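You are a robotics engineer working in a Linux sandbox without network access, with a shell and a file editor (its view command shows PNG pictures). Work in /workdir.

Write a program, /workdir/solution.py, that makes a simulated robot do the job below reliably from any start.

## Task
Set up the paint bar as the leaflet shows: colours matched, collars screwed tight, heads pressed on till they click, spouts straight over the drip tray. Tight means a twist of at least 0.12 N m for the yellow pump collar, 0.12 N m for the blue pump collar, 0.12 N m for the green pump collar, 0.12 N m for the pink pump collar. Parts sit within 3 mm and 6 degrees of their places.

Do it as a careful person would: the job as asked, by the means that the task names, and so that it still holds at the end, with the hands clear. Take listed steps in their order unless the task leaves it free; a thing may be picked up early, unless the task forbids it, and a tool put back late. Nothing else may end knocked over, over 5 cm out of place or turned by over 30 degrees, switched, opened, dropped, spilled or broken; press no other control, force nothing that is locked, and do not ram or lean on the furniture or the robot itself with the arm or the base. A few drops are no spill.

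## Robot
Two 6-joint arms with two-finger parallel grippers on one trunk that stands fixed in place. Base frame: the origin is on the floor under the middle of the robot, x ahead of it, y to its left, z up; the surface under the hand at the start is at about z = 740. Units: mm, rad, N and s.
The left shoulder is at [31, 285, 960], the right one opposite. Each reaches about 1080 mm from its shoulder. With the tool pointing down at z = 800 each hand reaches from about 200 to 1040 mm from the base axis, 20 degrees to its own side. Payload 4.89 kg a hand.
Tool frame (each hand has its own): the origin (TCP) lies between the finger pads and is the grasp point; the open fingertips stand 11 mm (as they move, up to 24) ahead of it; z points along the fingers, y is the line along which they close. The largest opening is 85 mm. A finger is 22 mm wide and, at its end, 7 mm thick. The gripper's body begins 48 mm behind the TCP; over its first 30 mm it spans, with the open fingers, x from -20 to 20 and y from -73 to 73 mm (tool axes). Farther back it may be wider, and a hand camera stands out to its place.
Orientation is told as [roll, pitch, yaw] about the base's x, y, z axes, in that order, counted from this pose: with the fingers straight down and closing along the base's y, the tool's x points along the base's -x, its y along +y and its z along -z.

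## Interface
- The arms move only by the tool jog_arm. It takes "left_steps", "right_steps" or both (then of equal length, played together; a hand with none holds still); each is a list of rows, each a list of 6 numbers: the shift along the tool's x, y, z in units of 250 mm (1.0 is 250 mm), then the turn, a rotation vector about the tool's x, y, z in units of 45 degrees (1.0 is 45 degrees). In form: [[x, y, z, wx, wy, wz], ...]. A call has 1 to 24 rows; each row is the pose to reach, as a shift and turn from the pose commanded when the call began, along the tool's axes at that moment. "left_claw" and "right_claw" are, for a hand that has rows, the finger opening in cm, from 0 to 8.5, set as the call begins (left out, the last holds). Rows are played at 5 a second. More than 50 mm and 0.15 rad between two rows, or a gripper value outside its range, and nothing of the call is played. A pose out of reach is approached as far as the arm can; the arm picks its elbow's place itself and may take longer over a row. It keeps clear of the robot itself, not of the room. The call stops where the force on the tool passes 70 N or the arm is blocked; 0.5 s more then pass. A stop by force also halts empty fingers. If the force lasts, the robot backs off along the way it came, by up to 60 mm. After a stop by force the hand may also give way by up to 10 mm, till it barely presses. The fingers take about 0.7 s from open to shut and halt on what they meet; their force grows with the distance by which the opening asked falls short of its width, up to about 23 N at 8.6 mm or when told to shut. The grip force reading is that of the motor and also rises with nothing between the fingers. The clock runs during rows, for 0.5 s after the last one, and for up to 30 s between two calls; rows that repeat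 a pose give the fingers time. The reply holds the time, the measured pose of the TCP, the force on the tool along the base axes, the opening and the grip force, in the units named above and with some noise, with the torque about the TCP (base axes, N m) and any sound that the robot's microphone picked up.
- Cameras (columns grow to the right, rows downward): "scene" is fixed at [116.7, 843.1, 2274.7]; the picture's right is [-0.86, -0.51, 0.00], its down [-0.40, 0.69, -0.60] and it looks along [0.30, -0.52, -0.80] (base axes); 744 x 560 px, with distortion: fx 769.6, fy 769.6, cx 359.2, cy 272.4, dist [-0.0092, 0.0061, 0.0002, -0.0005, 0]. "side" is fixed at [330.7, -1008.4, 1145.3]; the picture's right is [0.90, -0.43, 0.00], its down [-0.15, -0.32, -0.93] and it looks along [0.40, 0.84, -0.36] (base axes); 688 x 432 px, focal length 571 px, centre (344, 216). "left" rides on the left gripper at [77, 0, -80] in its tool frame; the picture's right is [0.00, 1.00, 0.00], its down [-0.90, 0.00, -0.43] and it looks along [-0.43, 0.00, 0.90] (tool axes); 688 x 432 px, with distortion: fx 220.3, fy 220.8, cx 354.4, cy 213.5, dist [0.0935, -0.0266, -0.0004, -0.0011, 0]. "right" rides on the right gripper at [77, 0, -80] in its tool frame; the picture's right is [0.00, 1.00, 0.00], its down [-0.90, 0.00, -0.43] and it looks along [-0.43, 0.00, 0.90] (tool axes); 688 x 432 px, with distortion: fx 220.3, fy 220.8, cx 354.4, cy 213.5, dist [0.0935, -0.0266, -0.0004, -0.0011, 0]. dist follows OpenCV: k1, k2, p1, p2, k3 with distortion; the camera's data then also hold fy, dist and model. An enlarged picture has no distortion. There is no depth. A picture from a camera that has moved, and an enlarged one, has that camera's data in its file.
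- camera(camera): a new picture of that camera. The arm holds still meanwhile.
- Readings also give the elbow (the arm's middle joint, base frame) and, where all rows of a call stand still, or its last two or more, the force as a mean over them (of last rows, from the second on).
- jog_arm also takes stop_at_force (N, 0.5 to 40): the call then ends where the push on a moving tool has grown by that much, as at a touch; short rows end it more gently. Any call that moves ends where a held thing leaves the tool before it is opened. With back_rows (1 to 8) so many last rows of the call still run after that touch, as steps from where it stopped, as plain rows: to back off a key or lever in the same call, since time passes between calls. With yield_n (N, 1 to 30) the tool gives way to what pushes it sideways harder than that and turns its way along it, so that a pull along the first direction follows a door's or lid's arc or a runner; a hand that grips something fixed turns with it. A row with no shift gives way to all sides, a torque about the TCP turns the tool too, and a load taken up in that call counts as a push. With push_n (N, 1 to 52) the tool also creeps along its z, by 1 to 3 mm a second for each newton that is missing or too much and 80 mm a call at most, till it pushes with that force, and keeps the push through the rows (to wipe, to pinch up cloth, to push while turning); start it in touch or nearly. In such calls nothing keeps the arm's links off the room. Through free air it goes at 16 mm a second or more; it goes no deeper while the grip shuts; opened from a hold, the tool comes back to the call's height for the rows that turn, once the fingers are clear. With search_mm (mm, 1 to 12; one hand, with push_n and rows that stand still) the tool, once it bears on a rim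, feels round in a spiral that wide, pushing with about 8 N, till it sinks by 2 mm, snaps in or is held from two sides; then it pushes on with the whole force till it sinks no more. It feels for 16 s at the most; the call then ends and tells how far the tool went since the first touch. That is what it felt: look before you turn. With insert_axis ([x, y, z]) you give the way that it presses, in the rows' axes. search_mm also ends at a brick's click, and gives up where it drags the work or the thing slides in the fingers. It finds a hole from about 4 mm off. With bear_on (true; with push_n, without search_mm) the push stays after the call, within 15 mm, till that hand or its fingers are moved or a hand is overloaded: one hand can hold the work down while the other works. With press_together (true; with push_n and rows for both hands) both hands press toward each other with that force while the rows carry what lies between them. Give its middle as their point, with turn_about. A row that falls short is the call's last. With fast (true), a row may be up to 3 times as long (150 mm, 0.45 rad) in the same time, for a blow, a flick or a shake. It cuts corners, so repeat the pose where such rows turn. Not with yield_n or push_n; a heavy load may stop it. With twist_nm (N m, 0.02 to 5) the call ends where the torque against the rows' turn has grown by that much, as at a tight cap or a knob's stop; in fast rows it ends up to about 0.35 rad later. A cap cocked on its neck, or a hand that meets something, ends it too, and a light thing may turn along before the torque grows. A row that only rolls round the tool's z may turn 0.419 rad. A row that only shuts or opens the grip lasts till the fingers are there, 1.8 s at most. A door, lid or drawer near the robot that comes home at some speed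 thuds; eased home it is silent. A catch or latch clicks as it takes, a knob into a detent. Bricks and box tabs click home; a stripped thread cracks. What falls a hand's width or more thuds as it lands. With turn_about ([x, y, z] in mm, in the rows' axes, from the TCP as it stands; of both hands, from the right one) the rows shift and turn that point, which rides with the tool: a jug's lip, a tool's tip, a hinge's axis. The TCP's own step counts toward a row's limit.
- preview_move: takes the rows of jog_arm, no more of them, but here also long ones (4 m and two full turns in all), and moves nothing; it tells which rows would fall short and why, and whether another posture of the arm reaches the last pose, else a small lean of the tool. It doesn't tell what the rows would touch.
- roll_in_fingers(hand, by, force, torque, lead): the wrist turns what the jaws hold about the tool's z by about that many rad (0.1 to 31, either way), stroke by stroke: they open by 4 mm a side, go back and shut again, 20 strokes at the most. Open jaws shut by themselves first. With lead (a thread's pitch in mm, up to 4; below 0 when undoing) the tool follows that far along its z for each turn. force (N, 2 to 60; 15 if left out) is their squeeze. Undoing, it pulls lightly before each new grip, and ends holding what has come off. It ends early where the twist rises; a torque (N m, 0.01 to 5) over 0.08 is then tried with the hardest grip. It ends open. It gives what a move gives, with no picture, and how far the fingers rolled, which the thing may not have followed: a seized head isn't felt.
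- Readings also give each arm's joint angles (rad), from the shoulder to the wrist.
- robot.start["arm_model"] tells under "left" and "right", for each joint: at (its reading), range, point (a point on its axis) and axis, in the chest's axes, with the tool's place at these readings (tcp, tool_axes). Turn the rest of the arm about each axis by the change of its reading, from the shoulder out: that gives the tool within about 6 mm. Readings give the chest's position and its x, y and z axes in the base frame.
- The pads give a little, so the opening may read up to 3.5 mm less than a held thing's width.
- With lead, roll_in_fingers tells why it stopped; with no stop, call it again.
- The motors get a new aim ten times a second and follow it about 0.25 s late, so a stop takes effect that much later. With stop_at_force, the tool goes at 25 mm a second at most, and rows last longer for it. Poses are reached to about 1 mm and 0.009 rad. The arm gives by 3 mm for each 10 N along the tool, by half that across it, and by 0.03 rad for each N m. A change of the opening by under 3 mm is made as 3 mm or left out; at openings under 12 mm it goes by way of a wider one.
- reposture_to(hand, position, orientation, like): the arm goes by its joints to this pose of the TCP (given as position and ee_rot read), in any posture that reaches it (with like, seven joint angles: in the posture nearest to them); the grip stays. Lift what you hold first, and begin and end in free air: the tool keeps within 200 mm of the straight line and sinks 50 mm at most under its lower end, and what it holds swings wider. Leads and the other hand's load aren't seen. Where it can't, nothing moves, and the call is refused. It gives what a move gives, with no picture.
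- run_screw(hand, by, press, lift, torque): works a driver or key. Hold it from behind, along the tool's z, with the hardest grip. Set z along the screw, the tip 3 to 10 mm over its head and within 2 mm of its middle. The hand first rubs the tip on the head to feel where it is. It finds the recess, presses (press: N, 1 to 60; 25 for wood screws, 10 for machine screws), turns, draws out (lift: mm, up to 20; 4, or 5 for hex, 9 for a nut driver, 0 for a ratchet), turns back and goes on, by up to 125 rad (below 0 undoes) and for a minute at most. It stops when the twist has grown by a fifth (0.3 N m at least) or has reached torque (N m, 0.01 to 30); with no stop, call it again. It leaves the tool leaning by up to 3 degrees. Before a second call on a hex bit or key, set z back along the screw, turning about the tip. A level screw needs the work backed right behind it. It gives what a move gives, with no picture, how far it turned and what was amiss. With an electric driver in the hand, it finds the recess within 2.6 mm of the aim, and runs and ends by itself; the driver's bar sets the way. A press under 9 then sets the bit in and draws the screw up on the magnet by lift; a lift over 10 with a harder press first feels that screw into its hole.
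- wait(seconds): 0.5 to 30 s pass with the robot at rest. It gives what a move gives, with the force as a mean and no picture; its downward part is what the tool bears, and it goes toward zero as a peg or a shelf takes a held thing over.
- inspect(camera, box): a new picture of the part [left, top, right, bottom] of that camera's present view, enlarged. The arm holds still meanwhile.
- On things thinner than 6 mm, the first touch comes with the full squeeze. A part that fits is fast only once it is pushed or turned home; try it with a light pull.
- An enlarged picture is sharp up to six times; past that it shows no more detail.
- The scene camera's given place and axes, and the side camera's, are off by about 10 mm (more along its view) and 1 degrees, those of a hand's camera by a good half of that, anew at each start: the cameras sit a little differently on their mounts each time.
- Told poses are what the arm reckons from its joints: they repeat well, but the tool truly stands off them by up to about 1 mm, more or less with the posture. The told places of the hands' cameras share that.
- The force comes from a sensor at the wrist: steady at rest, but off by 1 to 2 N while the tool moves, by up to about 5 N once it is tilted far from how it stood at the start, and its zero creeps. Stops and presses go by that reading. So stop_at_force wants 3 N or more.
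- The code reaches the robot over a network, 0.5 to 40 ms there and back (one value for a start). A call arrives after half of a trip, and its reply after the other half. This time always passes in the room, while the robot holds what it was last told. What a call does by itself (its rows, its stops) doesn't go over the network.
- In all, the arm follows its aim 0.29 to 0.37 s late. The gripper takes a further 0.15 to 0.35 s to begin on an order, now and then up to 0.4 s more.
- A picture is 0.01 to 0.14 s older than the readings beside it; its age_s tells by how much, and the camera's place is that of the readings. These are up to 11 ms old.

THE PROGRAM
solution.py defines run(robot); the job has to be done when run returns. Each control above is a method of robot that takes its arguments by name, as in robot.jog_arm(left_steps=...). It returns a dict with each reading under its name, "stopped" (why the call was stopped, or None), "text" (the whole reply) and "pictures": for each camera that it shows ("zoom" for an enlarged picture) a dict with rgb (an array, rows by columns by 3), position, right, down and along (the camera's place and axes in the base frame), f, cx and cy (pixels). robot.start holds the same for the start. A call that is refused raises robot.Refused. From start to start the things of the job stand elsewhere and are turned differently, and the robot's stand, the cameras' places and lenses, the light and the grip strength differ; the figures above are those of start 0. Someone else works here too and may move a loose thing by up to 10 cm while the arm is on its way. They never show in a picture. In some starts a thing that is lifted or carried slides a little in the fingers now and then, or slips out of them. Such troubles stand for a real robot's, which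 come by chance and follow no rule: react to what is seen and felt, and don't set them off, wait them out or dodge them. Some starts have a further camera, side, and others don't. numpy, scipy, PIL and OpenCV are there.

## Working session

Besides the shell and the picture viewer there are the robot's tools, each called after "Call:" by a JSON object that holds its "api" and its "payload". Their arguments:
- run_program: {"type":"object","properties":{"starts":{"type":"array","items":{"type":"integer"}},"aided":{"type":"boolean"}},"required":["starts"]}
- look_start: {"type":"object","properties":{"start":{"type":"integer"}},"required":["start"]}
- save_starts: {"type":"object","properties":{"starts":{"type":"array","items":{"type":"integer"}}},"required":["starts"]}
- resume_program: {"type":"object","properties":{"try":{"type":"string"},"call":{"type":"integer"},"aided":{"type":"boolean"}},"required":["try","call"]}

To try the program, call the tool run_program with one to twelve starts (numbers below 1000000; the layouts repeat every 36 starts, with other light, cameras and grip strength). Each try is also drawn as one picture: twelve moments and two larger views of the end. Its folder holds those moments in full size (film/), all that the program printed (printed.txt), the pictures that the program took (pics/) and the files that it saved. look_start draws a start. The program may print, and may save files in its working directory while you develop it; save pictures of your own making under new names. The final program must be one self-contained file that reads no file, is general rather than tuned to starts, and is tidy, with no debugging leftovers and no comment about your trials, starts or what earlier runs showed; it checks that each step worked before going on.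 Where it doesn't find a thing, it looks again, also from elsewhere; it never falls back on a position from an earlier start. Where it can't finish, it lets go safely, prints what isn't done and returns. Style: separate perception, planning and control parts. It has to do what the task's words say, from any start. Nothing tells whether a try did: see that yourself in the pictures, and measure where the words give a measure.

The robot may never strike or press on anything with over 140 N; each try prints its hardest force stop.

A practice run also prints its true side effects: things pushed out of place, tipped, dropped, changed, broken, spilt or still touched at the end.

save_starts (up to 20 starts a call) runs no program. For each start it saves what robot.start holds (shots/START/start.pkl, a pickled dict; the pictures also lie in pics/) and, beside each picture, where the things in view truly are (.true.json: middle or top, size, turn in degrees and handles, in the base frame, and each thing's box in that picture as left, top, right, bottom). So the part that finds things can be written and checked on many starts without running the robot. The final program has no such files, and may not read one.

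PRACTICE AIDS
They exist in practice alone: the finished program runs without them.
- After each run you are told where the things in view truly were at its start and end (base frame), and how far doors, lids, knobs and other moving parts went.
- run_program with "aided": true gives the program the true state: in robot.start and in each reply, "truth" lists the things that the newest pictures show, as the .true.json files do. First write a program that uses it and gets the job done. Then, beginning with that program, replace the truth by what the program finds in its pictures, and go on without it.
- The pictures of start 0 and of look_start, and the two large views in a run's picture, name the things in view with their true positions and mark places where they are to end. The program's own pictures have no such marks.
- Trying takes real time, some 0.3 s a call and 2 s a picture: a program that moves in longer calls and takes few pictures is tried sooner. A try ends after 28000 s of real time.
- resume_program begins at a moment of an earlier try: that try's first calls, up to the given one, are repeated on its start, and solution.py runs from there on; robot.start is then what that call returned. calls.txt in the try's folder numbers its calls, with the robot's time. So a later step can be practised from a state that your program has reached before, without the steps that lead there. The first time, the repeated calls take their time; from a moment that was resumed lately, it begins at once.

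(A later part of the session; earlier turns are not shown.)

```bash
cd /workdir && cat src/30_planning.py
```

```text
# ======================================================================================
# Planning: reach, clearance, grasps and paths
# ======================================================================================

class Arm:
    """Kinematics of one arm in its elbow-up posture, with the sizes of the robot's own model."""

    ROLL_LIMIT = 2.9
    LINK_RADIUS = 58.0
    TRUNK_RADIUS = 250.0
    OVERLAP = 270.0

    def __init__(self, name, start):
        model = start["arm_model"][name]
        chest = np.array(start["chest position"], float)
        points, tcp = np.array(model["point"]) + chest, np.array(model["tcp"]) + chest
        across = np.array(model["axis"][1])
        in_plane = points - np.outer(points @ across, across)
        self.name, self.side, self.base = name, 1 if name == "left" else -1, points[0]
        self.upper, self.fore = norm(in_plane[3] - in_plane[1]), norm(in_plane[4] - in_plane[3])
        self.wrist = norm(np.cross(tcp - points[5], model["axis"][6]))
        self.length = abs((tcp - points[5]) @ model["axis"][6])
        self.offset = (points[5] - self.base) @ across

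    def axes(self, position, pointing):
        """Wrist centre, the normal of the arm's plane, and the tool's -x and y at zero roll."""
        centre = position - self.length * pointing
        out = centre[..., :2] - self.base[:2]
        azimuth = np.arctan2(out[..., 1], out[..., 0]) - np.arcsin(
            np.clip(self.offset / np.maximum(norm(out, axis=-1), 1), -1, 1))
        across = np.stack([-np.sin(azimuth), np.cos(azimuth), 0 * azimuth], -1)
        forward = unit(np.cross(pointing, across))
        return centre, across, forward, np.cross(forward, pointing)

    def roll(self, tools):
        _, _, forward, sideways = self.axes(tools[..., :3, 3], tools[..., :3, 2])
        x = -tools[..., :3, 0]
        return np.arctan2((x * sideways).sum(-1), (x * forward).sum(-1))

    def tool(self, position, pointing, roll):
        """The tool pose with this TCP, z axis and last joint angle."""
        _, _, forward, sideways = self.axes(position, pointing)
        x = -np.cos(roll)[..., None] * forward - np.sin(roll)[..., None] * sideways
        tools = frame(position)
        tools[..., :3, :3] = np.stack([x, np.cross(pointing, x), pointing], -1)
        return tools

    def spare(self, tools):
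        """Reach left over at these tool poses; below zero they cannot be reached."""
        pointing = tools[..., :3, 2]
        centre, across, forward, _ = self.axes(tools[..., :3, 3], pointing)
        span = centre - self.wrist * forward - self.offset * across - self.base
        spare = np.min([self.upper + self.fore - 6 - norm(span, axis=-1),
                        (span * np.cross(across, UP)).sum(-1) - 200,
                        norm(centre[..., :2], axis=-1) - self.TRUNK_RADIUS], 0)
        fits = (np.abs(self.roll(tools)) < self.ROLL_LIMIT) & (np.abs((pointing * across).sum(-1)) < 0.9)
        fits &= np.minimum(self.side * centre[..., 1], self.side * tools[..., 1, 3]) > -self.OVERLAP
        return np.where(fits, spare, -100.0)

    def links(self, tools):
        """Centres of balls that cover the wrist and the forearm."""
        pointing = tools[..., :3, 2]
        centre, across, forward, _ = self.axes(tools[..., :3, 3], pointing)
        first = centre - self.wrist * forward
        motor = first - self.offset * across
        span = motor - self.base
        distance = norm(span, axis=-1, keepdims=True)
        ahead = (self.upper ** 2 - self.fore ** 2 + distance ** 2) / (2 * distance)
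        elbow = self.base + span / distance * ahead + unit(np.cross(span, across)) * np.sqrt(
            np.maximum(self.upper ** 2 - ahead ** 2, 0))
        balls = [centre + 55 * pointing, centre, (centre + first) / 2, first, (first + motor) / 2]
        return np.stack(balls + [motor + (elbow - motor) * t for t in np.linspace(0, 0.8, 6)], -2)

    def between(self, first, last, step=45.0, turn_step=0.135):
        """Tool poses from first (left out) to last: a straight line, with an even wrist roll."""
        rolls = self.roll(np.array([first, last]))
        count = int(max(norm(last[:3, 3] - first[:3, 3]) / step, abs(rolls[1] - rolls[0]) / turn_step))
        while True:
            t = np.r_[0, np.arange(count + 1) + 0.5, count + 1][:, None] / (count + 1)
            tools = self.tool(first[:3, 3] * (1 - t) + last[:3, 3] * t,
                              unit(first[:3, 2] * (1 - t) + last[:3, 2] * t),
                              rolls[0] * (1 - t[:, 0]) + rolls[1] * t[:, 0])
            steps = Rotation.from_matrix((inv(tools[:-1]) @ tools[1:])[:, :3, :3]).magnitude()
            if steps.max() < turn_step or count > 200:
                return tools[1:]
            count += 1 + count // 8

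    def within_reach(self, tool, spare=15.0):
        """This tool pose, drawn toward the shoulder as far as needed."""
        inward = unit(np.r_[self.base[:2] - tool[:2, 3], 0])
        options = frame(np.arange(0, 400, 10)[:, None] * inward) @ tool
        return options[np.argmax(self.spare(options) > spare)]


def tool_at(position, yaw=0.0, tilt=0.0):
    """Tool pose with the fingers down, leaned forward by tilt and then turned by yaw (degrees)."""
    return frame(position) @ turn("z", yaw) @ turn("y", -tilt) @ DOWNWARD


def clearance(arm, tools, gap, bodies, load=None, cap=10.0):
    """At each tool pose, the room between arm and bodies, and between arm and table.

    A load is a set of points in the tool frame; it counts as part of the arm."""
    skin = gripper(round(gap)).skin
    points = carry(tools, skin if load is None else np.r_[skin, load])
    balls, radius = arm.links(tools), arm.LINK_RADIUS
    return (np.minimum(distances(points, bodies, cap), distances(balls, bodies, cap + radius) - radius),
            np.minimum(points[..., 2].min(-1), balls[..., 2].min(-1) - radius) - TABLE)


def crowding(arm, tools, gap, bodies):
    """Cost of taking the gripper through these poses; infinite where it would not get through."""
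    if arm.spare(tools).min() < 0:
        return np.inf
    room, height = (values.min() for values in clearance(arm, tools, gap, bodies))
    return np.inf if min(room, height) < 0.8 else max(8 - room, 0) ** 2 / 8 + max(2.5 - height, 0)


def plan_route(arm, start, goal, gap, bodies, load=None):
    """Rows of tool poses from start to goal that pass well over the things on the table."""
    ends = np.array([start, goal])
    rooms, heights = clearance(arm, ends, gap, bodies, load, 22)
    slack = min(arm.spare(ends).min() - 1, 0)

    def leeway(values):
        return np.minimum(values, 0.65 * np.minimum(values, 60)) - 1

    def passable(stops):
        legs = list(zip(stops[:-1], stops[1:]))
        tools = np.concatenate([arm.between(first, last, 22, 0.135) for first, last in legs])
        if arm.spare(tools).min() < slack:
            return False
        away = norm(tools[:, None, :3, 3] - ends[:, :3, 3], axis=-1)
        aside = norm(tools[:, None, :2, 3] - ends[:, :2, 3], axis=-1)
        room, height = clearance(arm, tools, gap, bodies, load, 22)
        return ((room >= np.minimum((leeway(rooms) + 0.12 * away).min(1), 20)).all()
                and (height >= np.minimum((leeway(heights) + 0.5 * aside).min(1), 110)).all())

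    def options():
        yield []
        lowest = ends[:, 2, 3] - heights
        for height in (125, 165, 210, 280):
            raised = [arm.within_reach(shift(z=max(low + height - end[2, 3], 0)) @ end, 3)
                      for end, low in zip(ends, lowest)]
            yield raised[1:]
            yield raised[:1]
            yield raised
        chance = np.random.default_rng(0)
        for _ in range(150):
            stops = []
            for end in ends:
                position = end[:3, 3] + chance.uniform((-200, -120, 20), (40, 120, 280))
                pointing = unit(end[:3, 2] - UP * chance.uniform(0, 2))
                stops.append(arm.within_reach(arm.tool(position, pointing, arm.roll(end)), 3))
            yield stops

    for stops in options():
        stops = [start] + [stop for stop in stops if norm(stop - ends, axis=(1, 2)).min() > 5] + [goal]
        if passable(stops):
            return np.concatenate([arm.between(first, last) for first, last in zip(stops[:-1], stops[1:])])
    raise Trouble(f"no free way for the {arm.name} hand")


# The tool's pose in the thing's frame, the width between the pads, the opening on the way in,
# how much worse than the best grasp it is, and whether the thing can be fitted with it.
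Grasp = namedtuple("Grasp", "tool width opening cost fitting")


def pinches(point, yaws, leans, back, width, cost=0.0, fitting=True, axes=EYE, margins=(20, 9)):
    """Grasps round a point, with the TCP this far short of it, from many directions."""
    return [Grasp(frame(point) @ turn("z", yaw) @ axes @ turn("y", -lean) @ DOWNWARD @ shift(z=-back),
                  width, width + margin, cost + 2.0 * rank, fitting)
            for yaw, lean, (rank, margin) in product(yaws, leans, enumerate(margins))]


def both_ways(*angles):
    return sorted({sign * angle for angle in angles for sign in (1, -1)})


def end_to_end(rolls, height, depth, cost):
    """Grasps of a head between its back and its nozzle, which lies this deep between the pads."""
    return [Grasp(shift(23, 0, height) @ turn("x", roll) @ turn("z", yaw) @ DOWNWARD
                  @ shift(z=depth - tip_ahead(71)), 71, 82, cost, False)
            for roll, yaw in product(rolls, (90, 270))]


@lru_cache(maxsize=None)
def grasps_of(kind):
    round_about, sideways = range(0, 360, 15), (turn("x", 90), turn("x", -90))
    if kind == "bottle":
        faces, leans = (0, 90, 180, 270), both_ways(0, 12, 24, 36, 48, 60)
        return (pinches((0, 0, 66), faces, leans, 8, 46)
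                + pinches((0, 0, 52), faces, both_ways(48, 60, 90, 120), 10, 46, 2)
                + pinches((0, 0, 68), faces, leans, 24, 46, 4, False)
                + pinches((0, 0, 97.5), round_about, both_ways(44, 52), 18, 24, 8, False, margins=(18,)))
    if kind == "pump":
        leans = both_ways(0, 15, 25, 35, 45, 55, 65, 75, 90, 105, 120, 135)
        return (pinches((0, 0, 0), round_about, leans, 14, 33, margins=(17, 8))
                + pinches((0, 0, 22), round_about, leans, 17, 9, 3, False, margins=(14,))
                + [grasp for z in (-36, -66) for grasp in
                   pinches((0, 0, z), round_about, leans[:7] + leans[-7:], 18, 5.6, 3 - z / 40, False, margins=(14,))]
                + [grasp for axes in sideways for grasp in
                   pinches((0, 0, 0), round_about, (0,), 32.5, 20, 4, False, axes, (12,))])
    if kind == "head":
        return ([grasp for lean, skew in product(both_ways(0, 15, 30, 45, 60), (0, -22, 22)) for grasp in
                 pinches((0, 0, 10 + abs(lean) / 7), (skew, 180 + skew), (lean,), 16.5, 24, abs(skew) / 15,
                         margins=(18, 9))]
                + [grasp for lean in both_ways(120, 135, 155, 180) for grasp in
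                   pinches((0, 0, abs(lean) / 7 - 15), (0, 180), (lean,), 16.5, 24, 1, False, margins=(18, 9))]
                + [grasp for roll, yaw in product(range(0, 360, 15), (0, 180)) for grasp in
                   pinches((36, 0, 14.4), (0,), both_ways(0, 30, 45), 18, 7, 6, False,
                           turn("x", roll) @ turn("z", yaw), (12,))]
                + [grasp for axes, yaw in product(sideways, (0, 180)) for grasp in
                   pinches((26, 0, 14.6), (0,), both_ways(0, 9), 20.5, 7, 6, False, axes @ turn("z", yaw), (12,))]
                + [grasp for roll, yaw, x in product(range(0, 360, 30), (0, 180), (26, 42)) for grasp in
                   pinches((x, 0, 14.4), (0,), both_ways(0, 15), 22.3, 7, 10, False,
                           turn("x", roll) @ turn("z", yaw), (8,))]
                + [grasp for axes, (back, cost) in product(sideways, ((17, 3), (29, 12))) for grasp in
                   pinches((0, 0, 10.25), range(0, 360, 10), (0,), back, 20.5, cost, False, axes, (14,))]
                + end_to_end(both_ways(0, 12, 22, 32), 12, 5.5, 5)
                + end_to_end(both_ways(125, 135, 145), 8, 3.5, 2))
    if kind == "holder":
        return [grasp for y, lean in product((0, -30, 30), both_ways(0, 15, 30)) for grasp in
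                pinches((0, y, 76), (90, 270), (lean,), 6, 48, abs(y) / 20 + abs(lean) / 10)]
    return [grasp for x, y, lean in product((-22.5, 22.5), (0, -25, 25), both_ways(0, 15, 30)) for grasp in
            pinches((x, y, 20 + abs(lean) / 7), (90, 270), (lean,), 13, 2.5, abs(y) / 12, margins=(22, 13))]


STANDOFF, STEEPEST, HIGHEST_DROP = 60.0, 62.0, 7.0
BACKING = shift(z=-np.array([0, 12, 25, 40, STANDOFF]))

# Who carries, with which grasp, along which shifts away from the pick-up, and to which pose.
Transfer = namedtuple("Transfer", "arm grasp exit goal cost")
# Poses that a thing may end at, the straight way down to them, and the bodies that it may touch.
Target = namedtuple("Target", "poses rise partners fitting")


def plan_pick(arm, body, grasp, others):
    """Cost of this grasp, and the shifts that take the thing out into the open."""
    tool = body.pose @ grasp.tool
    cost = crowding(arm, tool @ BACKING, grasp.opening, others)
    if cost < np.inf:
        cost = max(cost, crowding(arm, tool[None], grasp.width, others))
    if cost == np.inf or distances(carry(tool @ BACKING, gripper(round(grasp.opening)).skin), [body], 2).min() < 0.8:
        return np.inf, None
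    skin = carry(body.pose, body.shape.skin)
    touch = min(distances(skin[None], others, 2)[0] - 1, 0)
    back, axis = -tool[:3, 2], body.pose[:3, 2]
    inward = unit(np.r_[arm.base[:2] - tool[:2, 3], 0])
    level = [way for way in (back * (1, 1, 0), axis * (1, 1, 0), -axis * (1, 1, 0)) if norm(way) > 0.3]
    ways = [UP * 45, UP * 100, unit(UP + inward) * 60, back * 70, unit(back + UP) * 70, axis * 100]
    ways += [unit(way) * length + UP * 8 for length in (70, 130) for way in level]
    for rank, way in enumerate(ways):
        steps = UP * 4 + np.linspace(0, 1, 2 + int(norm(way) // 12))[:, None] * way
        above = steps[-1] + UP * np.arange(0, 100, 15)[:, None]
        if way[2] > 0 and distances(skin + steps[:, None], others, 2).min() > touch \
                and distances(skin + above[:, None], others, 6).min() > 5:
            crowded = crowding(arm, frame(steps) @ tool, grasp.width, others)
            if crowded < np.inf:
                return max(cost, crowded) + 0.3 * rank, frame(steps)
    return np.inf, None


def release_gap(grasp):
    return min(grasp.opening, grasp.width + (12 if grasp.width > 15 else 8))


def plan_transfer(body, target, arms, scenery, active=None):
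    """The best way to carry body to the target with one grasp, or None."""
    others = [other for other in scenery if other.name != body.name]
    grasps = [grasp for grasp in grasps_of(body.kind) if (grasp.fitting or not target.fitting)
              and body.pose[2, :3] @ grasp.tool[:3, 2] < -0.45]
    if not grasps or not len(target.poses):
        return None
    holds = np.array([grasp.tool for grasp in grasps])
    picks, places = body.pose @ holds, target.poses[None] @ holds[:, None]
    leans = [angle_between(tools[..., :3, 2], -UP) for tools in (picks, places)]
    base = (np.array([grasp.cost for grasp in grasps]) + (leans[0] / 40) ** 2)[:, None]
    if target.fitting:
        base = base + np.where(leans[1] > STEEPEST, np.inf, leans[1] / 12) + 0.7 * (1 + places[..., 0, 0])
    else:
        tilts = angle_between(target.poses[:, :3, 2], UP)
        base = base + np.where(leans[1] > 80, np.inf, (leans[1] / 40) ** 2) + (tilts - tilts.min()) / 10
    for tried in body.tried_grasps:
        base = base + 5 * (norm((picks - tried) * (40, 40, 40, 1), axis=(1, 2)) < 25)[:, None]
    queue = []
    for arm in arms:
        spare = np.minimum(np.minimum(arm.spare(picks), arm.spare(picks @ BACKING[-1]))[:, None],
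                           np.minimum(arm.spare(places), arm.spare(shift(z=target.rise) @ places)))
        rolls = arm.roll(picks)[:, None], arm.roll(places)
        costs = base + np.where(spare < (5 if target.fitting else 0), np.inf, np.maximum(25 - spare, 0) / 6)
        costs += 0.15 * np.abs(rolls[0] - rolls[1]) + 3 * np.maximum(np.maximum(*map(np.abs, rolls)) - 2.6, 0)
        costs += 1.5 * (arm is not active)
        queue += [(row.min(), i, arm, row) for i, row in enumerate(costs) if row.min() < np.inf]
    best = Transfer(None, None, None, None, np.inf)
    for least, i, arm, row in sorted(queue, key=lambda entry: entry[0]):
        if least >= best.cost:
            break
        gap = release_gap(grasps[i])
        drops = np.maximum(TABLE + 1.5 - carry(places[i], gripper(round(gap)).skin)[..., 2].min(1), 0)
        row = np.where(drops > HIGHEST_DROP, np.inf, row + drops / 2)
        pick_cost, way_out = plan_pick(arm, body, grasps[i], others) if row.min() < best.cost else (np.inf, None)
        for k in np.argsort(row)[:12]:
            if pick_cost + row[k] >= best.cost:
                break
            place = shift(z=drops[k]) @ places[i, k]
            leaving = np.r_[shift(z=np.linspace(0, target.rise, 4)) @ place, place @ BACKING[1:]]
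            cost = pick_cost + row[k] + 0.5 * crowding(arm, leaving, gap, others)
            if cost < best.cost:
                best = Transfer(arm, grasps[i], way_out, target.poses[k], cost)
    return best if best.arm else None


def in_the_way(body, target, scenery):
    """The bodies that lie where this one has to go."""
    skin = carry(shift(z=np.linspace(0, target.rise, 4)) @ target.poses[0], body.shape.skin)
    return [other for other in scenery if other.name != body.name and other not in target.partners
            and distances(skin, [other], 2).min() < 1]


def beside(body, others):
    """Those of the others that lie so near to body that the fingers may not fit between."""
    skin = carry(body.pose, body.shape.skin)[None]
    return [other for other in others if other is not body and distances(skin, [other], 30)[0] < 25]


def grounded(kind, poses):
    """These poses, raised or lowered till the thing's lowest point is at zero."""
    return shift(z=-carry(poses, SHAPES[kind].skin)[..., 2].min(-1)) @ poses


# How a thing is laid down, in stages from the way it should lie to the way that is farthest from it.
# A stage has groups of poses; let go in any pose of a group, the thing comes to rest in the first.
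RESTS = {
    "tray": [[EYE[None]]],
    "pump": [[grounded("pump", turn("y", 90) @ SYMMETRIES["pump"])]],
    "bottle": [[EYE[None]], [np.array(FALLEN["bottle"])]],
    "head": [[grounded("head", turn("x", [0, 25, -25, 30, -30, 35, -35]))],
             [np.r_[[stance], grounded("head", turn("x", side * np.array([90, 100])))]
              for stance, side in zip(FALLEN["head"], (1, -1))],
             [FALLEN["head"][2][None]]],
}


def free_spots(body, scenery):
    """Places on the table with room for body and hand, best first: near the stand, far from the edge."""
    stand = next(other for other in scenery if other.kind == "stand")
    spots = block(np.arange(400, stand.pose[0, 3] + 30, 20), np.arange(-460, 461, 20), (TABLE + 10,))
    room = distances(spots[:, None], scenery, 200) - (150 if body.kind == "tray" else 60)
    worth = np.minimum(room, 50) - 0.12 * np.abs(spots[:, 1] - stand.pose[1, 3])
    worth -= 0.05 * np.abs(spots[:, 0] - 620) + 0.25 * np.maximum(520 - spots[:, 0], 0)
    chosen = []
    for spot in spots[np.argsort(-worth)][room[np.argsort(-worth)] > 0] - UP * 10:
        if all(norm(spot - other) > 110 for other in chosen):
            chosen.append(spot)
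    return chosen[:4]


def rests_at(body, spot, stage):
    """The groups of this stage, at twelve headings each, with the body's middle on the spot."""
    return np.concatenate([frame(spot) @ turn("z", np.arange(0, 360, 30))[:, None]
                           @ frame(-carry(rests[0], body.shape.box).mean(0) * (1, 1, 0)) @ rests
                           for rests in stage])


def plan_laying(arm, body, grasp, held, scenery):
    """A pose on the table at which the hand can put down what it holds, or None."""
    others = [other for other in scenery if other.name != body.name]
    for spot in free_spots(body, scenery):
        poses = np.concatenate([rests_at(body, spot, stage).reshape(-1, 4, 4) for stage in RESTS[body.kind]])
        tools = poses @ inv(held)
        leans = angle_between(tools[:, :3, 2], -UP)
        costs = leans + 2 * angle_between(poses[:, :3, 2], UP) + 3 * np.abs(arm.roll(tools))
        for k in [k for k in np.argsort(costs) if leans[k] < 75][:60]:
            way = np.r_[shift(z=[3, 40]) @ tools[k], shift(z=3) @ tools[k] @ BACKING]
            if crowding(arm, way, release_gap(grasp), others) < 3:
                return poses[k]
    return None


def plan_via(body, stops, target, arms, scenery, active):
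    """A transfer to one of these rests, from which body can go on to the target if one is given."""
    others = [other for other in scenery if other.name != body.name]
    rated = []
    for rests in stops:
        if distances(carry(rests[:1], body.shape.skin), others, 30)[0] > 20:
            onward = target and plan_transfer(body.at(rests[0]), target, arms, scenery)
            rated += [(onward.cost if onward else 0.0, rests)] * bool(onward or not target)
    for margin in (4, np.inf) if rated else ():
        poses = np.concatenate([rests for cost, rests in rated if cost < min(entry[0] for entry in rated) + margin])
        if plan := plan_transfer(body, Target(poses, 40, (), False), arms, scenery, active):
            return plan
    return None


def plan_relay(body, target, arms, scenery, active=None):
    """A transfer to a free spot from which body can go on to the target, if one is given.

    A fallen body that cannot be righted at once is laid so that it can be next."""
    spots = free_spots(body, scenery)
    fallen = round(angle_between(body.pose[:3, 2], UP) / 90)
    for stage in RESTS[body.kind][:fallen + 1] if spots else ():
        stops = [rests_at(body, spot, stage) for spot in spots]
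        for rests in stops:
            if plan := plan_via(body, rests, target, arms, scenery, active):
                return plan
        target = Target(np.reshape(stops[:2], (-1, 4, 4)), 40, (), False)
    return None


def plan_slide(holder, goal, arms, scenery):
    """A transfer that slides the holder over the table to the goal, or None."""
    others = [other for other in scenery if other.name != holder.name]
    way = twist_of(inv(holder.pose) @ goal)
    shares = np.linspace(0, 1, 3 + int(max(norm(way[:3]) / 10, norm(way[3:]) / 0.08)))[:, None]
    poses = holder.pose @ frame(way[:3] * shares, way[3:] * shares)
    room = distances(carry(poses, holder.shape.skin), others, 8)
    if room.min() < min(room[0], room[-1] + 20) - 1:
        return None
    best = Transfer(None, None, None, None, np.inf)
    for arm, grasp in product(arms, grasps_of(holder.kind)):
        tools = np.r_[poses[0] @ grasp.tool @ BACKING[::-1], poses @ grasp.tool, goal @ grasp.tool @ BACKING]
        if grasp.cost < best.cost and np.abs(np.diff(arm.roll(tools))).max() < 1:
            cost = grasp.cost + crowding(arm, tools, grasp.opening, others)
            if cost < best.cost:
                best = Transfer(arm, grasp, shift(z=3) @ poses @ inv(holder.pose), goal, cost)
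    return best if best.arm else None


def plan_freeing(part, holder, arms, scenery):
    """A slide of the holder after which a part that lies on it or by it can be taken, or None."""
    others = [other for other in scenery if other.name not in (part.name, holder.name)]
    gap = distances(carry(part.pose, part.shape.skin)[None], [holder], 150)[0]
    riding = gap < 3 and distances(part.pose[None, :3, 3] * (1, 1, 0) + UP * (TABLE + 4), [holder], 1)[0] < 0
    moves = product((0, -70, -140), both_ways(0, 70), both_ways(0, 45, 90)) if gap < 150 else ()
    for x, y, angle in sorted(moves, key=lambda move: norm(move * np.array([1, 1, 1.3])))[1:]:
        goal = shift(x, y) @ holder.pose @ turn("z", angle)
        after = part.at(goal @ inv(holder.pose) @ part.pose) if riding else part
        slide = plan_slide(holder, goal, arms, others + [part] * (not riding))
        relay = slide and plan_relay(after, None, arms, others + [holder.at(goal)])
        if relay and relay.cost < 12:
            return slide
    return None


# Tool poses for one clockwise stroke round an upright axis, and how far apart they are.
Stroke = namedtuple("Stroke", "arm grip start span")


def plan_stroke(pump, arms, scenery, active=None):
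    """The hand, grip and wrist sweep with which to turn an upright pump's collar."""
    others = [other for other in scenery if other.name != pump.name]
    angles, best = np.arange(0, 720, 5), (np.inf, None)
    for arm, lean in product(arms, both_ways(0, 10, 20, 30)):
        grip = turn("y", -lean) @ DOWNWARD @ shift(z=-16 - abs(lean) / 6)
        tools = frame(pump.pose[:3, 3]) @ turn("z", angles) @ grip
        spare = np.min([arm.spare(shift(z=z) @ tools) for z in (-8, 10)], 0)
        fine = (spare > 6) & (arm.spare(shift(z=25) @ tools @ shift(z=-20)) > -5 * abs(lean))
        if fine.any():
            fine[fine] = clearance(arm, shift(z=-7) @ tools[fine], 44, [o for o in others if o.colour != pump.colour])[0] > 3
        edges = np.flatnonzero(np.diff(np.r_[0, fine, 0])).reshape(-1, 2)
        for first, last in edges:
            span = min(angles[last - 1] - angles[first], 190 if lean else 340)
            cost = abs(lean) / 5 + 900 / max(span, 1) + 1.5 * (arm is not active) + max(20 - spare[first:last].min(), 0) / 10
            if span >= 40 and cost < best[0]:
                best = (cost, Stroke(arm, grip, angles[last - 1], span))
    return best[1]


def plan_press(head, arms, scenery, active=None):
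    """An arm, and a tool pose at which its shut fingertips touch the middle of the head's top."""
    others = [other for other in scenery if other.colour != head.colour]
    options = []
    for arm, yaw, lean in product(arms, range(0, 360, 30), (0, 15, 30, 45)):
        tip = shift(-11 * np.sign(lean), 0, -tip_ahead(0))
        tool = tool_at(carry(head.pose, UP * HEAD_HEIGHT)[0], yaw, lean) @ tip
        cost = crowding(arm, shift(z=np.array([-10, 0, 25])) @ tool, 0, others)
        options.append((cost + lean / 10 + abs(arm.roll(tool)) / 3 + 1.5 * (arm is not active), arm, tool))
    cost, arm, tool = min(options, key=lambda entry: entry[0])
    if cost == np.inf:
        raise Trouble(f"no hand can press on the {head.name}")
    return arm, tool


def overhead(arm, body):
    """Tool poses from which the hand's camera sees both ends of a long body alike, best first."""
    yaw = np.degrees(np.arctan2(body.pose[1, 0], body.pose[0, 0]))
    tools = [arm.within_reach(tool_at((*body.pose[:2, 3], TABLE + 200), yaw + half) @ shift(-25))
             for half in (0, 180)]
    return sorted(tools, key=lambda tool: abs(arm.roll(tool)))


def parking(arm):
    """Where a hand waits while the other works; it sees its half of the table from there."""
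    return tool_at((470, arm.side * 490, TABLE + 350), 0, 10)


def survey_poses(arm, stand):
    """Tool poses that show the stand from several sides, and this arm's half of the table."""
    x, y, s = stand.pose[0, 3], stand.pose[1, 3], arm.side
    return [arm.within_reach(tool_at((ahead, aside, TABLE + height), yaw, tilt))
            for ahead, aside, height, yaw, tilt in (
                (x - 60, s * 430, 250, 0, 16), (x + 130, s * 470, 260, -s * 120, -8),
                (x + 10, y + s * 60, 280, -s * 90, 0), (x - 110, y + s * 40, 300, 0, 0),
                (x + 70, y + s * 230, 270, s * 70, 0))]


def poses_round(arm, point):
    """Tool poses from which the hand's camera looks at a point from different sides."""
    return [arm.within_reach(tool_at(point, yaw, tilt) @ shift(-30, 0, -240))
            for yaw, tilt in ((0, 15), (-arm.side * 80, 15), (arm.side * 80, 15), (0, 40), (-arm.side * 140, 10))]
```

```bash
cd /workdir && cat src/40_control.py
```

```text
# ======================================================================================
# Control: one hand's moves, grip, senses and camera
# ======================================================================================

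ROW_UNITS = np.repeat([250.0, np.pi / 4], 3)
ROWS_PER_CALL = 20


class Hand:
    """Plays tool poses as rows, and keeps the pose last commanded and the last readings."""

    def __init__(self, robot, name):
        self.robot, self.name, self.reply = robot, name, robot.start
        self.arm = Arm(name, robot.start)
        self.camera = Camera(robot.start["pictures"][name])
        self.aim = self.tool
        self.clicked = False

    def reading(self, key):
        return np.array(self.reply[f"{self.name}_{key}"], float)

    @property
    def tool(self):
        turned = Rotation.from_euler("xyz", self.reading("ee_rot"))
        return frame(self.reading("position"), turned.as_rotvec()) @ DOWNWARD

    @property
    def gap(self):
        return float(np.clip(self.reading("finger_gap"), 0, 85))

    def send(self, rows, gap=None, **guards):
        """One call of rows in mm and rad; tells whether it ran to its end.

        Rows count from the commanded pose, which is never told: it is tracked here, and drawn
        toward the measured pose, which scatters round it."""
        if gap is not None:
            guards[f"{self.name}_claw"] = float(np.clip(gap, 0, 85)) / 10
        try:
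            self.reply = self.robot.jog_arm(**{f"{self.name}_steps": (rows / ROW_UNITS).tolist()}, **guards)
        except self.robot.Refused as refusal:
            raise Trouble(f"a move was refused: {refusal}") from refusal
        self.clicked |= any(line.startswith("heard") and ("snap" in line or "click" in line)
                            for line in self.reply["text"].splitlines())
        self.aim = self.aim @ frame(rows[-1, :3], rows[-1, 3:])
        astray = twist_of(inv(self.aim) @ self.tool)
        lost = self.reply["stopped"] or "push_n" in guards or norm(astray[:3]) > 3 or norm(astray[3:]) > 0.03
        self.aim = self.tool if lost else self.aim @ frame(astray[:3] / 2, astray[3:] / 3)
        return not self.reply["stopped"]

    def play(self, tools, gap=None, **guards):
        """Goes through the tool poses; tells whether nothing stopped the hand."""
        for first in range(0, len(tools), ROWS_PER_CALL):
            batch = tools[first:first + ROWS_PER_CALL]
            if not self.send(np.array([twist_of(inv(self.aim) @ tool) for tool in batch]), gap, **guards):
                return False
            if not guards and 5 < norm(self.tool[:3, 3] - batch[-1][:3, 3]) < 25:
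                self.send(twist_of(inv(self.aim) @ batch[-1]) * np.array([[0.5], [1]]))
            if not guards and norm(self.tool[:3, 3] - batch[-1][:3, 3]) > 12:
                raise Trouble(f"the {self.name} hand fell short")
        return True

    def go(self, tool, step=25.0, **guards):
        """A short straight move."""
        way = twist_of(inv(self.aim) @ tool)
        count = int(max(norm(way[:3]) / step, norm(way[3:]) / 0.1)) + 1
        shares = np.arange(1, count + 1)[:, None] / count
        return self.play(self.aim @ frame(way[:3] * shares, way[3:] * shares), **guards)

    def lower(self, distance, force, step=4.0):
        """Goes straight down; tells whether something stopped the hand with this force."""
        return not self.go(shift(z=-distance) @ self.aim, step, stop_at_force=force)

    def feel_in(self, force, radius):
        """Feels round for the way down while bearing on a rim."""
        self.send(np.zeros((3, 6)), push_n=force, search_mm=radius, insert_axis=(-self.aim[2, :3]).tolist())

    def sweep(self, centre, degrees, step, lead=0.0, **guards):
        """Turns about the vertical through centre, rising by lead for each anticlockwise turn."""
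        angles = np.linspace(0, degrees, min(int(abs(degrees) / step) + 2, 25))[1:]
        tools = frame(centre) @ shift(z=lead * angles / 360) @ turn("z", angles) @ frame(-centre) @ self.aim
        return self.send(np.c_[(inv(self.aim) @ tools)[:, :3, 3], np.outer(np.radians(angles), self.aim[2, :3])],
                         **guards)

    def twist_about(self, centre):
        """The torque on the tool about the vertical through centre, in N m."""
        lever = (self.tool[:3, 3] - centre) / 1000
        return self.reading("ft_torque")[2] + np.cross(lever, self.reading("ft_force"))[2]

    def grip(self, gap):
        self.send(np.zeros((1, 6)), gap)
        for _ in range(2):
            if gap > 0 and abs(self.gap - gap) > 3.5:
                self.send(np.zeros((2, 6)))

    def holds(self, grasp):
        return max(grasp.width - 4.5, 1.5) < self.gap < grasp.width + 3

    def look(self, points=None):
        """A new view: the whole picture, or the part with these points enlarged."""
        if points is None:
            picture = self.robot.camera(camera=self.name)["pictures"][self.name]
        else:
            box = self.camera.box_round(self.tool, points)
            picture = self.robot.inspect(camera=self.name, box=box)["pictures"]["zoom"]
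        return View(self.camera, picture, self.tool, self.gap)

    def first_view(self):
        return View(self.camera, self.robot.start["pictures"][self.name], self.tool, self.gap)
```

```bash
cd /workdir && sed -n 260,350p src/20_perception.py
```

```text
    return Trace(points[seen], pixels[seen], normals[seen], depths[seen], looks[seen])


def find_edges(view, line, radius):
    """How far out along each normal the picture has an edge, in pixels, and what that edge is worth.

    An edge at which the expected look ends is worth 1, any other less, and no edge nothing."""
    reach = np.maximum(radius * view.f / line.depths, 1.5)
    steps = np.arange(-np.ceil(reach.max()) - 4, np.ceil(reach.max()) + 4.1, 0.5)
    spots = (line.pixels[:, None] + line.normals[:, None] * steps[:, None]).astype(np.float32)
    sideways = (line.normals[:, None, ::-1] * (1, -1)).astype(np.float32)
    profile = sum(cv2.remap(view.rgb, spots + k * sideways, None, cv2.INTER_LINEAR, None,
                            cv2.BORDER_REPLICATE).astype(np.float32) for k in (-1, 0, 1)) / 3
    slope = 2 * norm(gaussian_filter1d(profile, 1.6, axis=1, order=1), axis=2)
    shiny = line.looks == LOOKS.index("shiny")
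    width = max(1.6, 1.4 * view.f / line.depths.mean())
    slope[shiny] = -2 * width ** 2 * gaussian_filter1d(profile[shiny].mean(2), width, axis=1, order=2)
    alike = cv2.remap(view.looks, spots, None, cv2.INTER_NEAREST) == line.looks[:, None]
    inside = np.any([np.roll(alike, k, 1) for k in (2, 4, 6)], 0)
    outside = np.any([np.roll(~alike, -k, 1) for k in (2, 4, 6)], 0)
    worth = np.where((inside & outside) | (shiny | (line.looks == 0))[:, None], 1, 0.5 * (radius <= 3))
    worth *= (slope >= np.roll(slope, 1, 1)) & (slope > np.roll(slope, -1, 1)) & (slope > 2.5)
    worth *= np.abs(steps) <= reach[:, None]
    k = np.argmax(worth * np.sqrt(np.abs(slope)) * np.exp(-0.5 * (steps / reach[:, None]) ** 2), 1)
    rows = np.arange(len(k))
    before, peak, after = slope[rows, k - 1], slope[rows, k], slope[rows, k + 1]
    bend = np.minimum(before - 2 * peak + after, -1e-6)
    return steps[k] + np.clip(0.25 * (before - after) / bend, -0.5, 0.5), worth[rows, k]


def traces(bodies, views, scenery, with_rims):
    """Yields view, body and trace for each of the bodies that shows in each of the views."""
    names = [body.name for body in bodies]
    present = bodies + [other for other in scenery if other.name not in names]
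    for view, body in product(views, bodies):
        line = trace(view, body, [other for other in present if other is not body], with_rims)
        if len(line.points):
            yield view, body, line


# Spreads: how far a thing may be from where it is thought to be, as three shifts and three turns.
RESTING = (8, 8, 0.3, 0.002, 0.002, 0.15)
LYING = (5, 5, 1, 0.1, 0.1, 0.1)
UNSETTLED = (6, 6, 3, 0.15, 0.15, 0.15)
UNMOVED = (0.6, 0.6, 0.3, 0.002, 0.002, 0.004)
JUST_PUT = (2, 2, 3, 0.04, 0.04, 0.1)
PUT_LEVEL = (2, 2, 3, 0.01, 0.01, 0.02)
SWIVELLED = (0.8, 0.8, 0.8, 0.01, 0.01, 0.2)
GRIPPED = (1.5, 0.6, 1.5, 0.01, 0.02, 0.01)
SLIPPED = (4, 0.8, 4, 0.015, 0.15, 0.015)
MOUNTING = (4, 4, 7, 0.012, 0.012, 0.012)
ROLLED = (4, 0.8, 4, 0.08, 0.15, 0.08)
EDGE_SCATTER = 0.8
# A spout is hard to see against a bottle of its own colour, so it is tried in several directions.
SWIVELS = turn("z", [0, -6, 6, -12, 12, -19, 19])
# Search radii of the rounds of a fit.
COARSE, NEAR, FINE = (5, 3, 2, 1.2), (2, 1.2, 0.7), (5, 3, 1.6, 0.9, 0.6)


def fit(bodies, spread, views, scenery, radii=COARSE, axes=EYE, camera=None):
    """Moves the bodies as one, and the camera's mounting if one is given, till outlines lie on edges."""
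    prior = bodies[0].pose
    stiffness = np.zeros((12, 12))
    stiffness[:6, :6] = np.kron(np.eye(2), axes[:3, :3].T) / np.array(spread)[:, None]
    stiffness[6:, 6:] = np.diag(1 / np.array(MOUNTING))
    for radius in radii:
        matches = []
        for view, body, line in traces(bodies, views, scenery, radius <= 3):
            offsets, worth = find_edges(view, line, radius)
            trust = worth * min(1, np.sqrt(60 / max(worth.sum(), 1)))
            trust = trust / np.maximum(EDGE_SCATTER * view.f / line.depths, 1)
            matches.append((view, body, line, line.pixels + line.normals * offsets[:, None], trust))
        for _ in range(4):
            centre = bodies[0].pose[:3, 3]
            strayed = np.r_[centre - prior[:3, 3], twist_of(bodies[0].pose @ inv(prior))[3:],
                            twist_of(camera.correction if camera else EYE)]
            rows, errors = [stiffness], [stiffness @ strayed]
            for view, body, line, targets, trust in matches:
                world, eye = carry(body.pose, line.points), view.pose
                pixels, depths = view.project(world)
                error = ((pixels - targets) * line.normals).sum(1)
                slope = np.c_[line.normals * view.f, -((pixels - view.matrix[:2, 2]) * line.normals).sum(1)]
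                slope /= depths[:, None]
                pull = slope @ eye[:3, :3].T
                mounting = -np.c_[slope, np.cross(carry(inv(eye), world), slope)] * (view.camera is camera)
                weight = trust / np.hypot(1, error / np.maximum(0.3 * radius * view.f / depths, 0.5))
                rows.append(np.c_[pull, np.cross(world - centre, pull), mounting] * weight[:, None])
                errors.append(error * weight)
            rows, errors = np.concatenate(rows), np.concatenate(errors)
            move, rotvec, *remount = -np.linalg.solve(rows.T @ rows, rows.T @ errors).reshape(4, 3)
            for body in bodies:
```

```bash
cd /workdir && cat src/50_job.py | head -300
```

```text
# ======================================================================================
# The job
# ======================================================================================

# Heights above its place at which a part first meets what takes it, at which the hand may let it
# go, and at which the hand looks at both; and the force with which it is pushed home.
Fitting = namedtuple("Fitting", "meeting entered overview push")
FITTINGS = {"bottle": Fitting(36 - POCKET_FLOOR, 4.0, 70, 9),
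            "pump": Fitting(179 - COLLAR_SEAT, 26.0, 104, 9),
            "tray": Fitting(16 - RECESS_FLOOR, 2.5, 38, 9),
            "head": Fitting(STEM_TOP - HEAD_SEAT, 6.5, 36, 13.5)}
TIGHT, TIGHTENING = 0.15, 0.2
PATIENCE = 7.0

# What the working hand holds: the body, the grasp, its pose in the tool frame and where it lay.
Load = namedtuple("Load", "body grasp held origin")


class Moved(Trouble):
    """Things are not where the plan had them; the hand is empty and clear."""


class Lost(Trouble):
    """A thing is nowhere to be seen."""


class Job:
    def __init__(self, robot):
        self.hands = [Hand(robot, name) for name in ("left", "right")]
        self.arms = [hand.arm for hand in self.hands]
        self.scene = Scene()
        self.hand = None
        self.load = None
        self.missing = set()
        self.fastened = set()
        self.effort = dict.fromkeys(self.scene.parts + [self.scene.holder], 0.0)
        self.holder_home = None

    # ---- getting about -----------------------------------------------------------------

    @property
    def active(self):
        return self.hand and self.hand.arm

    def use(self, arm):
        """Makes this arm the working one, with the other parked."""
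        if self.active not in (None, arm):
            self.park()
        self.hand = self.hands[self.arms.index(arm)]
        return self.hand

    def park(self):
        if self.hand:
            self.travel(parking(self.hand.arm), 85)
        self.hand = None

    def travel(self, tool, gap=None):
        """Takes the working hand, with what it holds, over the things to a tool pose."""
        hand, body = self.hand, self.load and self.load.body
        cargo = body and carry(self.load.held, body.shape.skin)
        if body and body.kind == "bottle":
            cargo = np.r_[cargo, cargo - 25 * tool[2, :3]]
        route = plan_route(hand.arm, hand.aim, tool, max(gap or 0, hand.gap), self.scene.others(body), cargo)
        if not hand.play(route, gap):
            raise Trouble(f"the {hand.name} hand was stopped on its way: {hand.reply['stopped']}")
        if body:
            body.pose = hand.tool @ self.load.held

    def back_off(self, distance=STANDOFF):
        """Draws the open hand away from what it stands at."""
        hand, shares = self.hand, np.linspace(0.1, 1, 5)[:, None]
        back = -hand.aim[:3, 2]
        inward = unit(np.r_[hand.arm.base[:2] - hand.aim[:2, 3], 0])
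        ways = [frame(shares * distance * way) @ hand.aim
                for way in (back, unit(back + UP), UP, unit(back + 0.3 * inward))]
        rooms = [clearance(hand.arm, way, hand.gap, self.scene.known, cap=4)[0].min()
                 + min(hand.arm.spare(way).min(), 0) for way in ways]
        hand.go(hand.arm.within_reach(ways[int(np.argmax(np.round(rooms)))][-1], -2))

    # ---- finding things ----------------------------------------------------------------

    def views_from(self, arm, tools, points=None):
        """Yields a view from each of these tool poses that the hand can get to."""
        self.use(arm)
        for tool in tools:
            if arm.spare(tool) > 0 and np.min(clearance(arm, tool[None], 85, self.scene.known, cap=30)) > 20:
                self.travel(tool, 85)
                yield self.hand.look(points)

    def survey(self):
        """Finds the stand, learns both cameras' mountings on it, and finds everything else."""
        scene, views = self.scene, [hand.first_view() for hand in self.hands]
        for hand in self.hands:
            hand.play(hand.arm.between(hand.aim, parking(hand.arm)))
            views.append(hand.look())
        middle = [tool_at((x, 0, TABLE + 360), 0, 12) for x in (500, 620, 400)]
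        more = self.views_from(self.arms[0], middle)
        while not (poses := search(scene.stand, views, [], shift(760, 0, TABLE), (320, 320), STANCES["stand"][0])):
            views.append(next(more, None))
            if views[-1] is None:
                raise Lost("the stand is not to be seen")
        scene.stand.pose = poses[0]
        scene.room.pose = frame(poses[0][:3, 3])
        for hand in reversed(self.hands):
            views += self.views_from(hand.arm, survey_poses(hand.arm, scene.stand))
            if calibrate(hand.camera, scene.stand, views) < SURE["stand"]:
                raise Trouble(f"the {hand.name} camera's views of the stand do not agree")
        scene.read_labels(views)
        for body in [scene.leaflet, scene.holder] + scene.parts:
            if not scene.locate(body, views) and body in scene.parts:
                self.missing.add(body)

    def look_for(self, body):
        """Looks for a body: first round where it was, then all over the table."""
        scene, views = self.scene, []
        last = scene.holder.pose if body.pose is None else body.pose
        rounds = [(arm, survey_poses(arm, scene.stand) + [parking(arm)]) for arm in self.arms]
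        if last is not None:
            arm = max(self.arms, key=lambda arm: arm.side * last[1, 3] + 150 * (arm is self.active))
            rounds = [(arm, poses_round(arm, last[:3, 3]))] + rounds[::arm.side]
        for arm, tools in rounds:
            for view in self.views_from(arm, tools):
                views.append(view)
                scene.follow_moves(view, body)
                if len(views) > 1 and scene.locate(body, views):
                    self.missing.discard(body)
                    if body in scene.parts:
                        scene.note_seating(body)
                    return
        raise Lost(f"the {body.name} is not to be seen")

    def look_over(self, tray):
        """A view that shows the whole tray from above."""
        views = self.views_from(self.active, overhead(self.active, tray), carry(tray.pose, 1.25 * TRAY.box))
        return next(views, None) or self.hand.look()

    def find_again(self, body, view):
        """Checks in this view that things lie where the plan has them."""
        scene, planned = self.scene, body.pose
        if not scene.follow(body, view):
            self.missing.add(body)
            raise Moved(f"the {body.name} is gone")
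        if scene.follow_moves(view, body) or mismatch(body, planned, body.pose) > 7:
            raise Moved(f"something has moved at the {body.name}")

    def check_stand(self, view):
        """Notes where the stand now is, with all that is seated in it."""
        if not (self.scene.confirm(self.scene.stand, view) or self.scene.follow(self.scene.stand, self.hand.look())):
            self.missing.add(self.scene.stand)
            raise Trouble("the stand is not where it was")

    # ---- picking up and putting down ---------------------------------------------------

    def approach(self, body, grasp):
        """Brings the open hand before a body, and makes sure that it lies as planned."""
        if body.kind == "tray":
            self.find_again(body, self.look_over(body))
        overseen = body.pose
        self.travel(body.pose @ grasp.tool @ BACKING[-1], grasp.opening)
        self.find_again(body, self.hand.look())
        if body.kind == "tray":
            body.pose = overseen

    def take(self, body, plan):
        """Shuts the fingers on a body."""
        grasp, hand = plan.grasp, self.use(plan.arm)
        self.approach(body, grasp)
        tool = body.pose @ grasp.tool
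        body.tried_grasps.append(tool)
        hand.go(tool @ shift(z=-40))
        if not hand.go(tool, 5, stop_at_force=6) and norm(hand.tool[:3, 3] - tool[:3, 3]) > 3:
            raise Trouble(f"the fingers met something at the {body.name}")
        hand.grip(0)
        hand.clicked = False
        if not hand.holds(grasp):
            raise Trouble(f"the fingers missed the {body.name}")
        along_pads = twist_of(inv(hand.tool) @ tool) * (1, 0, 1, 0, 1, 0)
        self.load = Load(body, grasp, frame(along_pads[:3], along_pads[3:]) @ inv(grasp.tool), body.pose)

    def pick(self, body, plan):
        self.take(body, plan)
        self.fastened.discard(body)
        if not self.hand.play(plan.exit @ self.hand.aim):
            raise Trouble(f"the {body.name} did not come along")
        body.pose = self.hand.tool @ self.load.held
        self.check_grip()

    def let_go(self):
        (body, grasp, held, _), self.load = self.load, None
        self.scene.put(body, self.hand.tool @ held)
        self.hand.grip(release_gap(grasp))
        self.back_off()

    def check_grip(self):
        if not self.hand.holds(self.load.grasp):
            raise Trouble(f"the {self.load.body.name} has slipped out")

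    def check_load(self, points):
        """Looks at the held body and these points, and notes how it sits in the fingers; gives the view.

        What is pinched at a thin part is mostly hidden by the fingers, and is taken to sit as it did."""
        body, grasp, held, _ = self.load
        self.check_grip()
        view = self.hand.look(np.r_[carry(self.hand.tool @ held, body.shape.box), points])
        if grasp.width > 15:
            self.load = self.load._replace(held=self.scene.in_hand(body, view, held))
        body.pose = view.tool @ self.load.held
        return view

    def lay_down(self, pose):
        """Puts the held body down at this pose."""
        hand = self.hand
        self.travel(hand.arm.within_reach(shift(z=50) @ pose @ inv(self.load.held), 0))
        self.check_load(carry(pose, self.load.body.shape.box))
        tool = shift(z=20) @ pose @ inv(self.load.held)
        if crowding(hand.arm, tool[None], hand.gap, self.scene.others(self.load.body)) < np.inf:
            hand.go(tool)
        self.set_down()

    def relay(self, body, plan, brushed=()):
        """Carries a body to a spot where it is easier to take; the fingers may shift the brushed ones."""
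        self.missing.update(brushed)
        self.pick(body, plan)
        self.lay_down(plan.goal)
        if body.kind == "head":
            self.missing.add(body)

    def slide_holder(self, plan):
        self.pick(self.scene.holder, plan)
        self.set_down()
        self.scene.follow(self.scene.holder, self.hand.look())

    def free(self, part, plan):
        """Slides the holder aside for a part that cannot be taken as it lies."""
        if self.holder_home is None:
            self.holder_home = self.scene.holder.pose
        self.slide_holder(plan)
        self.missing.add(part)

    def return_holder(self):
        """Slides the holder back, if it was taken from its place."""
        scene, holder = self.scene, self.scene.holder
        while self.holder_home is not None and self.effort[holder] < PATIENCE:
            if holder in self.missing:
                self.attempt(holder, partial(self.look_for, holder))
            elif mismatch(holder, holder.pose, self.holder_home) < 12:
                self.holder_home = None
            elif plan := plan_slide(holder, self.holder_home, self.arms, scene.known):
                self.attempt(holder, partial(self.slide_holder, plan))
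            else:
                return

    # ---- clearing up after trouble -----------------------------------------------------

    def put_aside(self):
        """Lifts the held body clear and lays it on a free spot, or else where it came from."""
        hand, (body, grasp, held, origin) = self.hand, self.load
        rise = self.scene.nearest_place(body)[2, 3] + FITTINGS[body.kind].overview - (hand.tool @ held)[2, 3]
        if norm((hand.tool @ held - self.scene.nearest_place(body))[:2, 3]) < 30 and rise > 0:
            hand.go(hand.arm.within_reach(shift(z=rise) @ hand.aim, -2))
        pose = plan_laying(hand.arm, body, grasp, held, self.scene.known)
        self.lay_down(origin if pose is None else pose)

    def set_down(self):
        """Lowers the held body onto whatever is under it, and lets go."""
        hand = self.hand
        drop = carry(hand.aim @ self.load.held, self.load.body.shape.skin)[:, 2].min() - TABLE
        height = clearance(hand.arm, hand.aim[None], release_gap(self.load.grasp), [])[1][0]
        hand.lower(max(min(drop + 12, height - 0.5), 1), 3.5)
        self.let_go()

    def withdraw(self):
        """Opens the empty hand and draws it back; what has slipped out is taken to lie below."""
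        if self.load:
            (body, _, held, _), self.load = self.load, None
            pose = self.hand.tool @ held
            body.pose = shift(z=TABLE - carry(pose, body.shape.box)[:, 2].min()) @ pose
        self.hand.grip(max(self.hand.gap + 12, 25))
        self.back_off()

    def recover(self, body):
        """After trouble: empties the hand safely and draws it back; the body has to be found anew."""
        self.missing.add(body)
        for step in (self.put_aside, self.set_down, self.withdraw) if self.hand else ():
            holding = self.load and self.hand.holds(self.load.grasp)
            try:
                if holding and (self.load.body is self.scene.holder or self.is_in(body)):
                    return self.let_go()
                if holding or step == self.withdraw:
                    return step()
            except Trouble as trouble:
                print(trouble)

    # ---- putting parts in their places -------------------------------------------------

    def target(self, part):
        scene, height = self.scene, THREAD_START - COLLAR_SEAT if part.kind == "pump" else 0
        rise = FITTINGS[part.kind].overview - height
```

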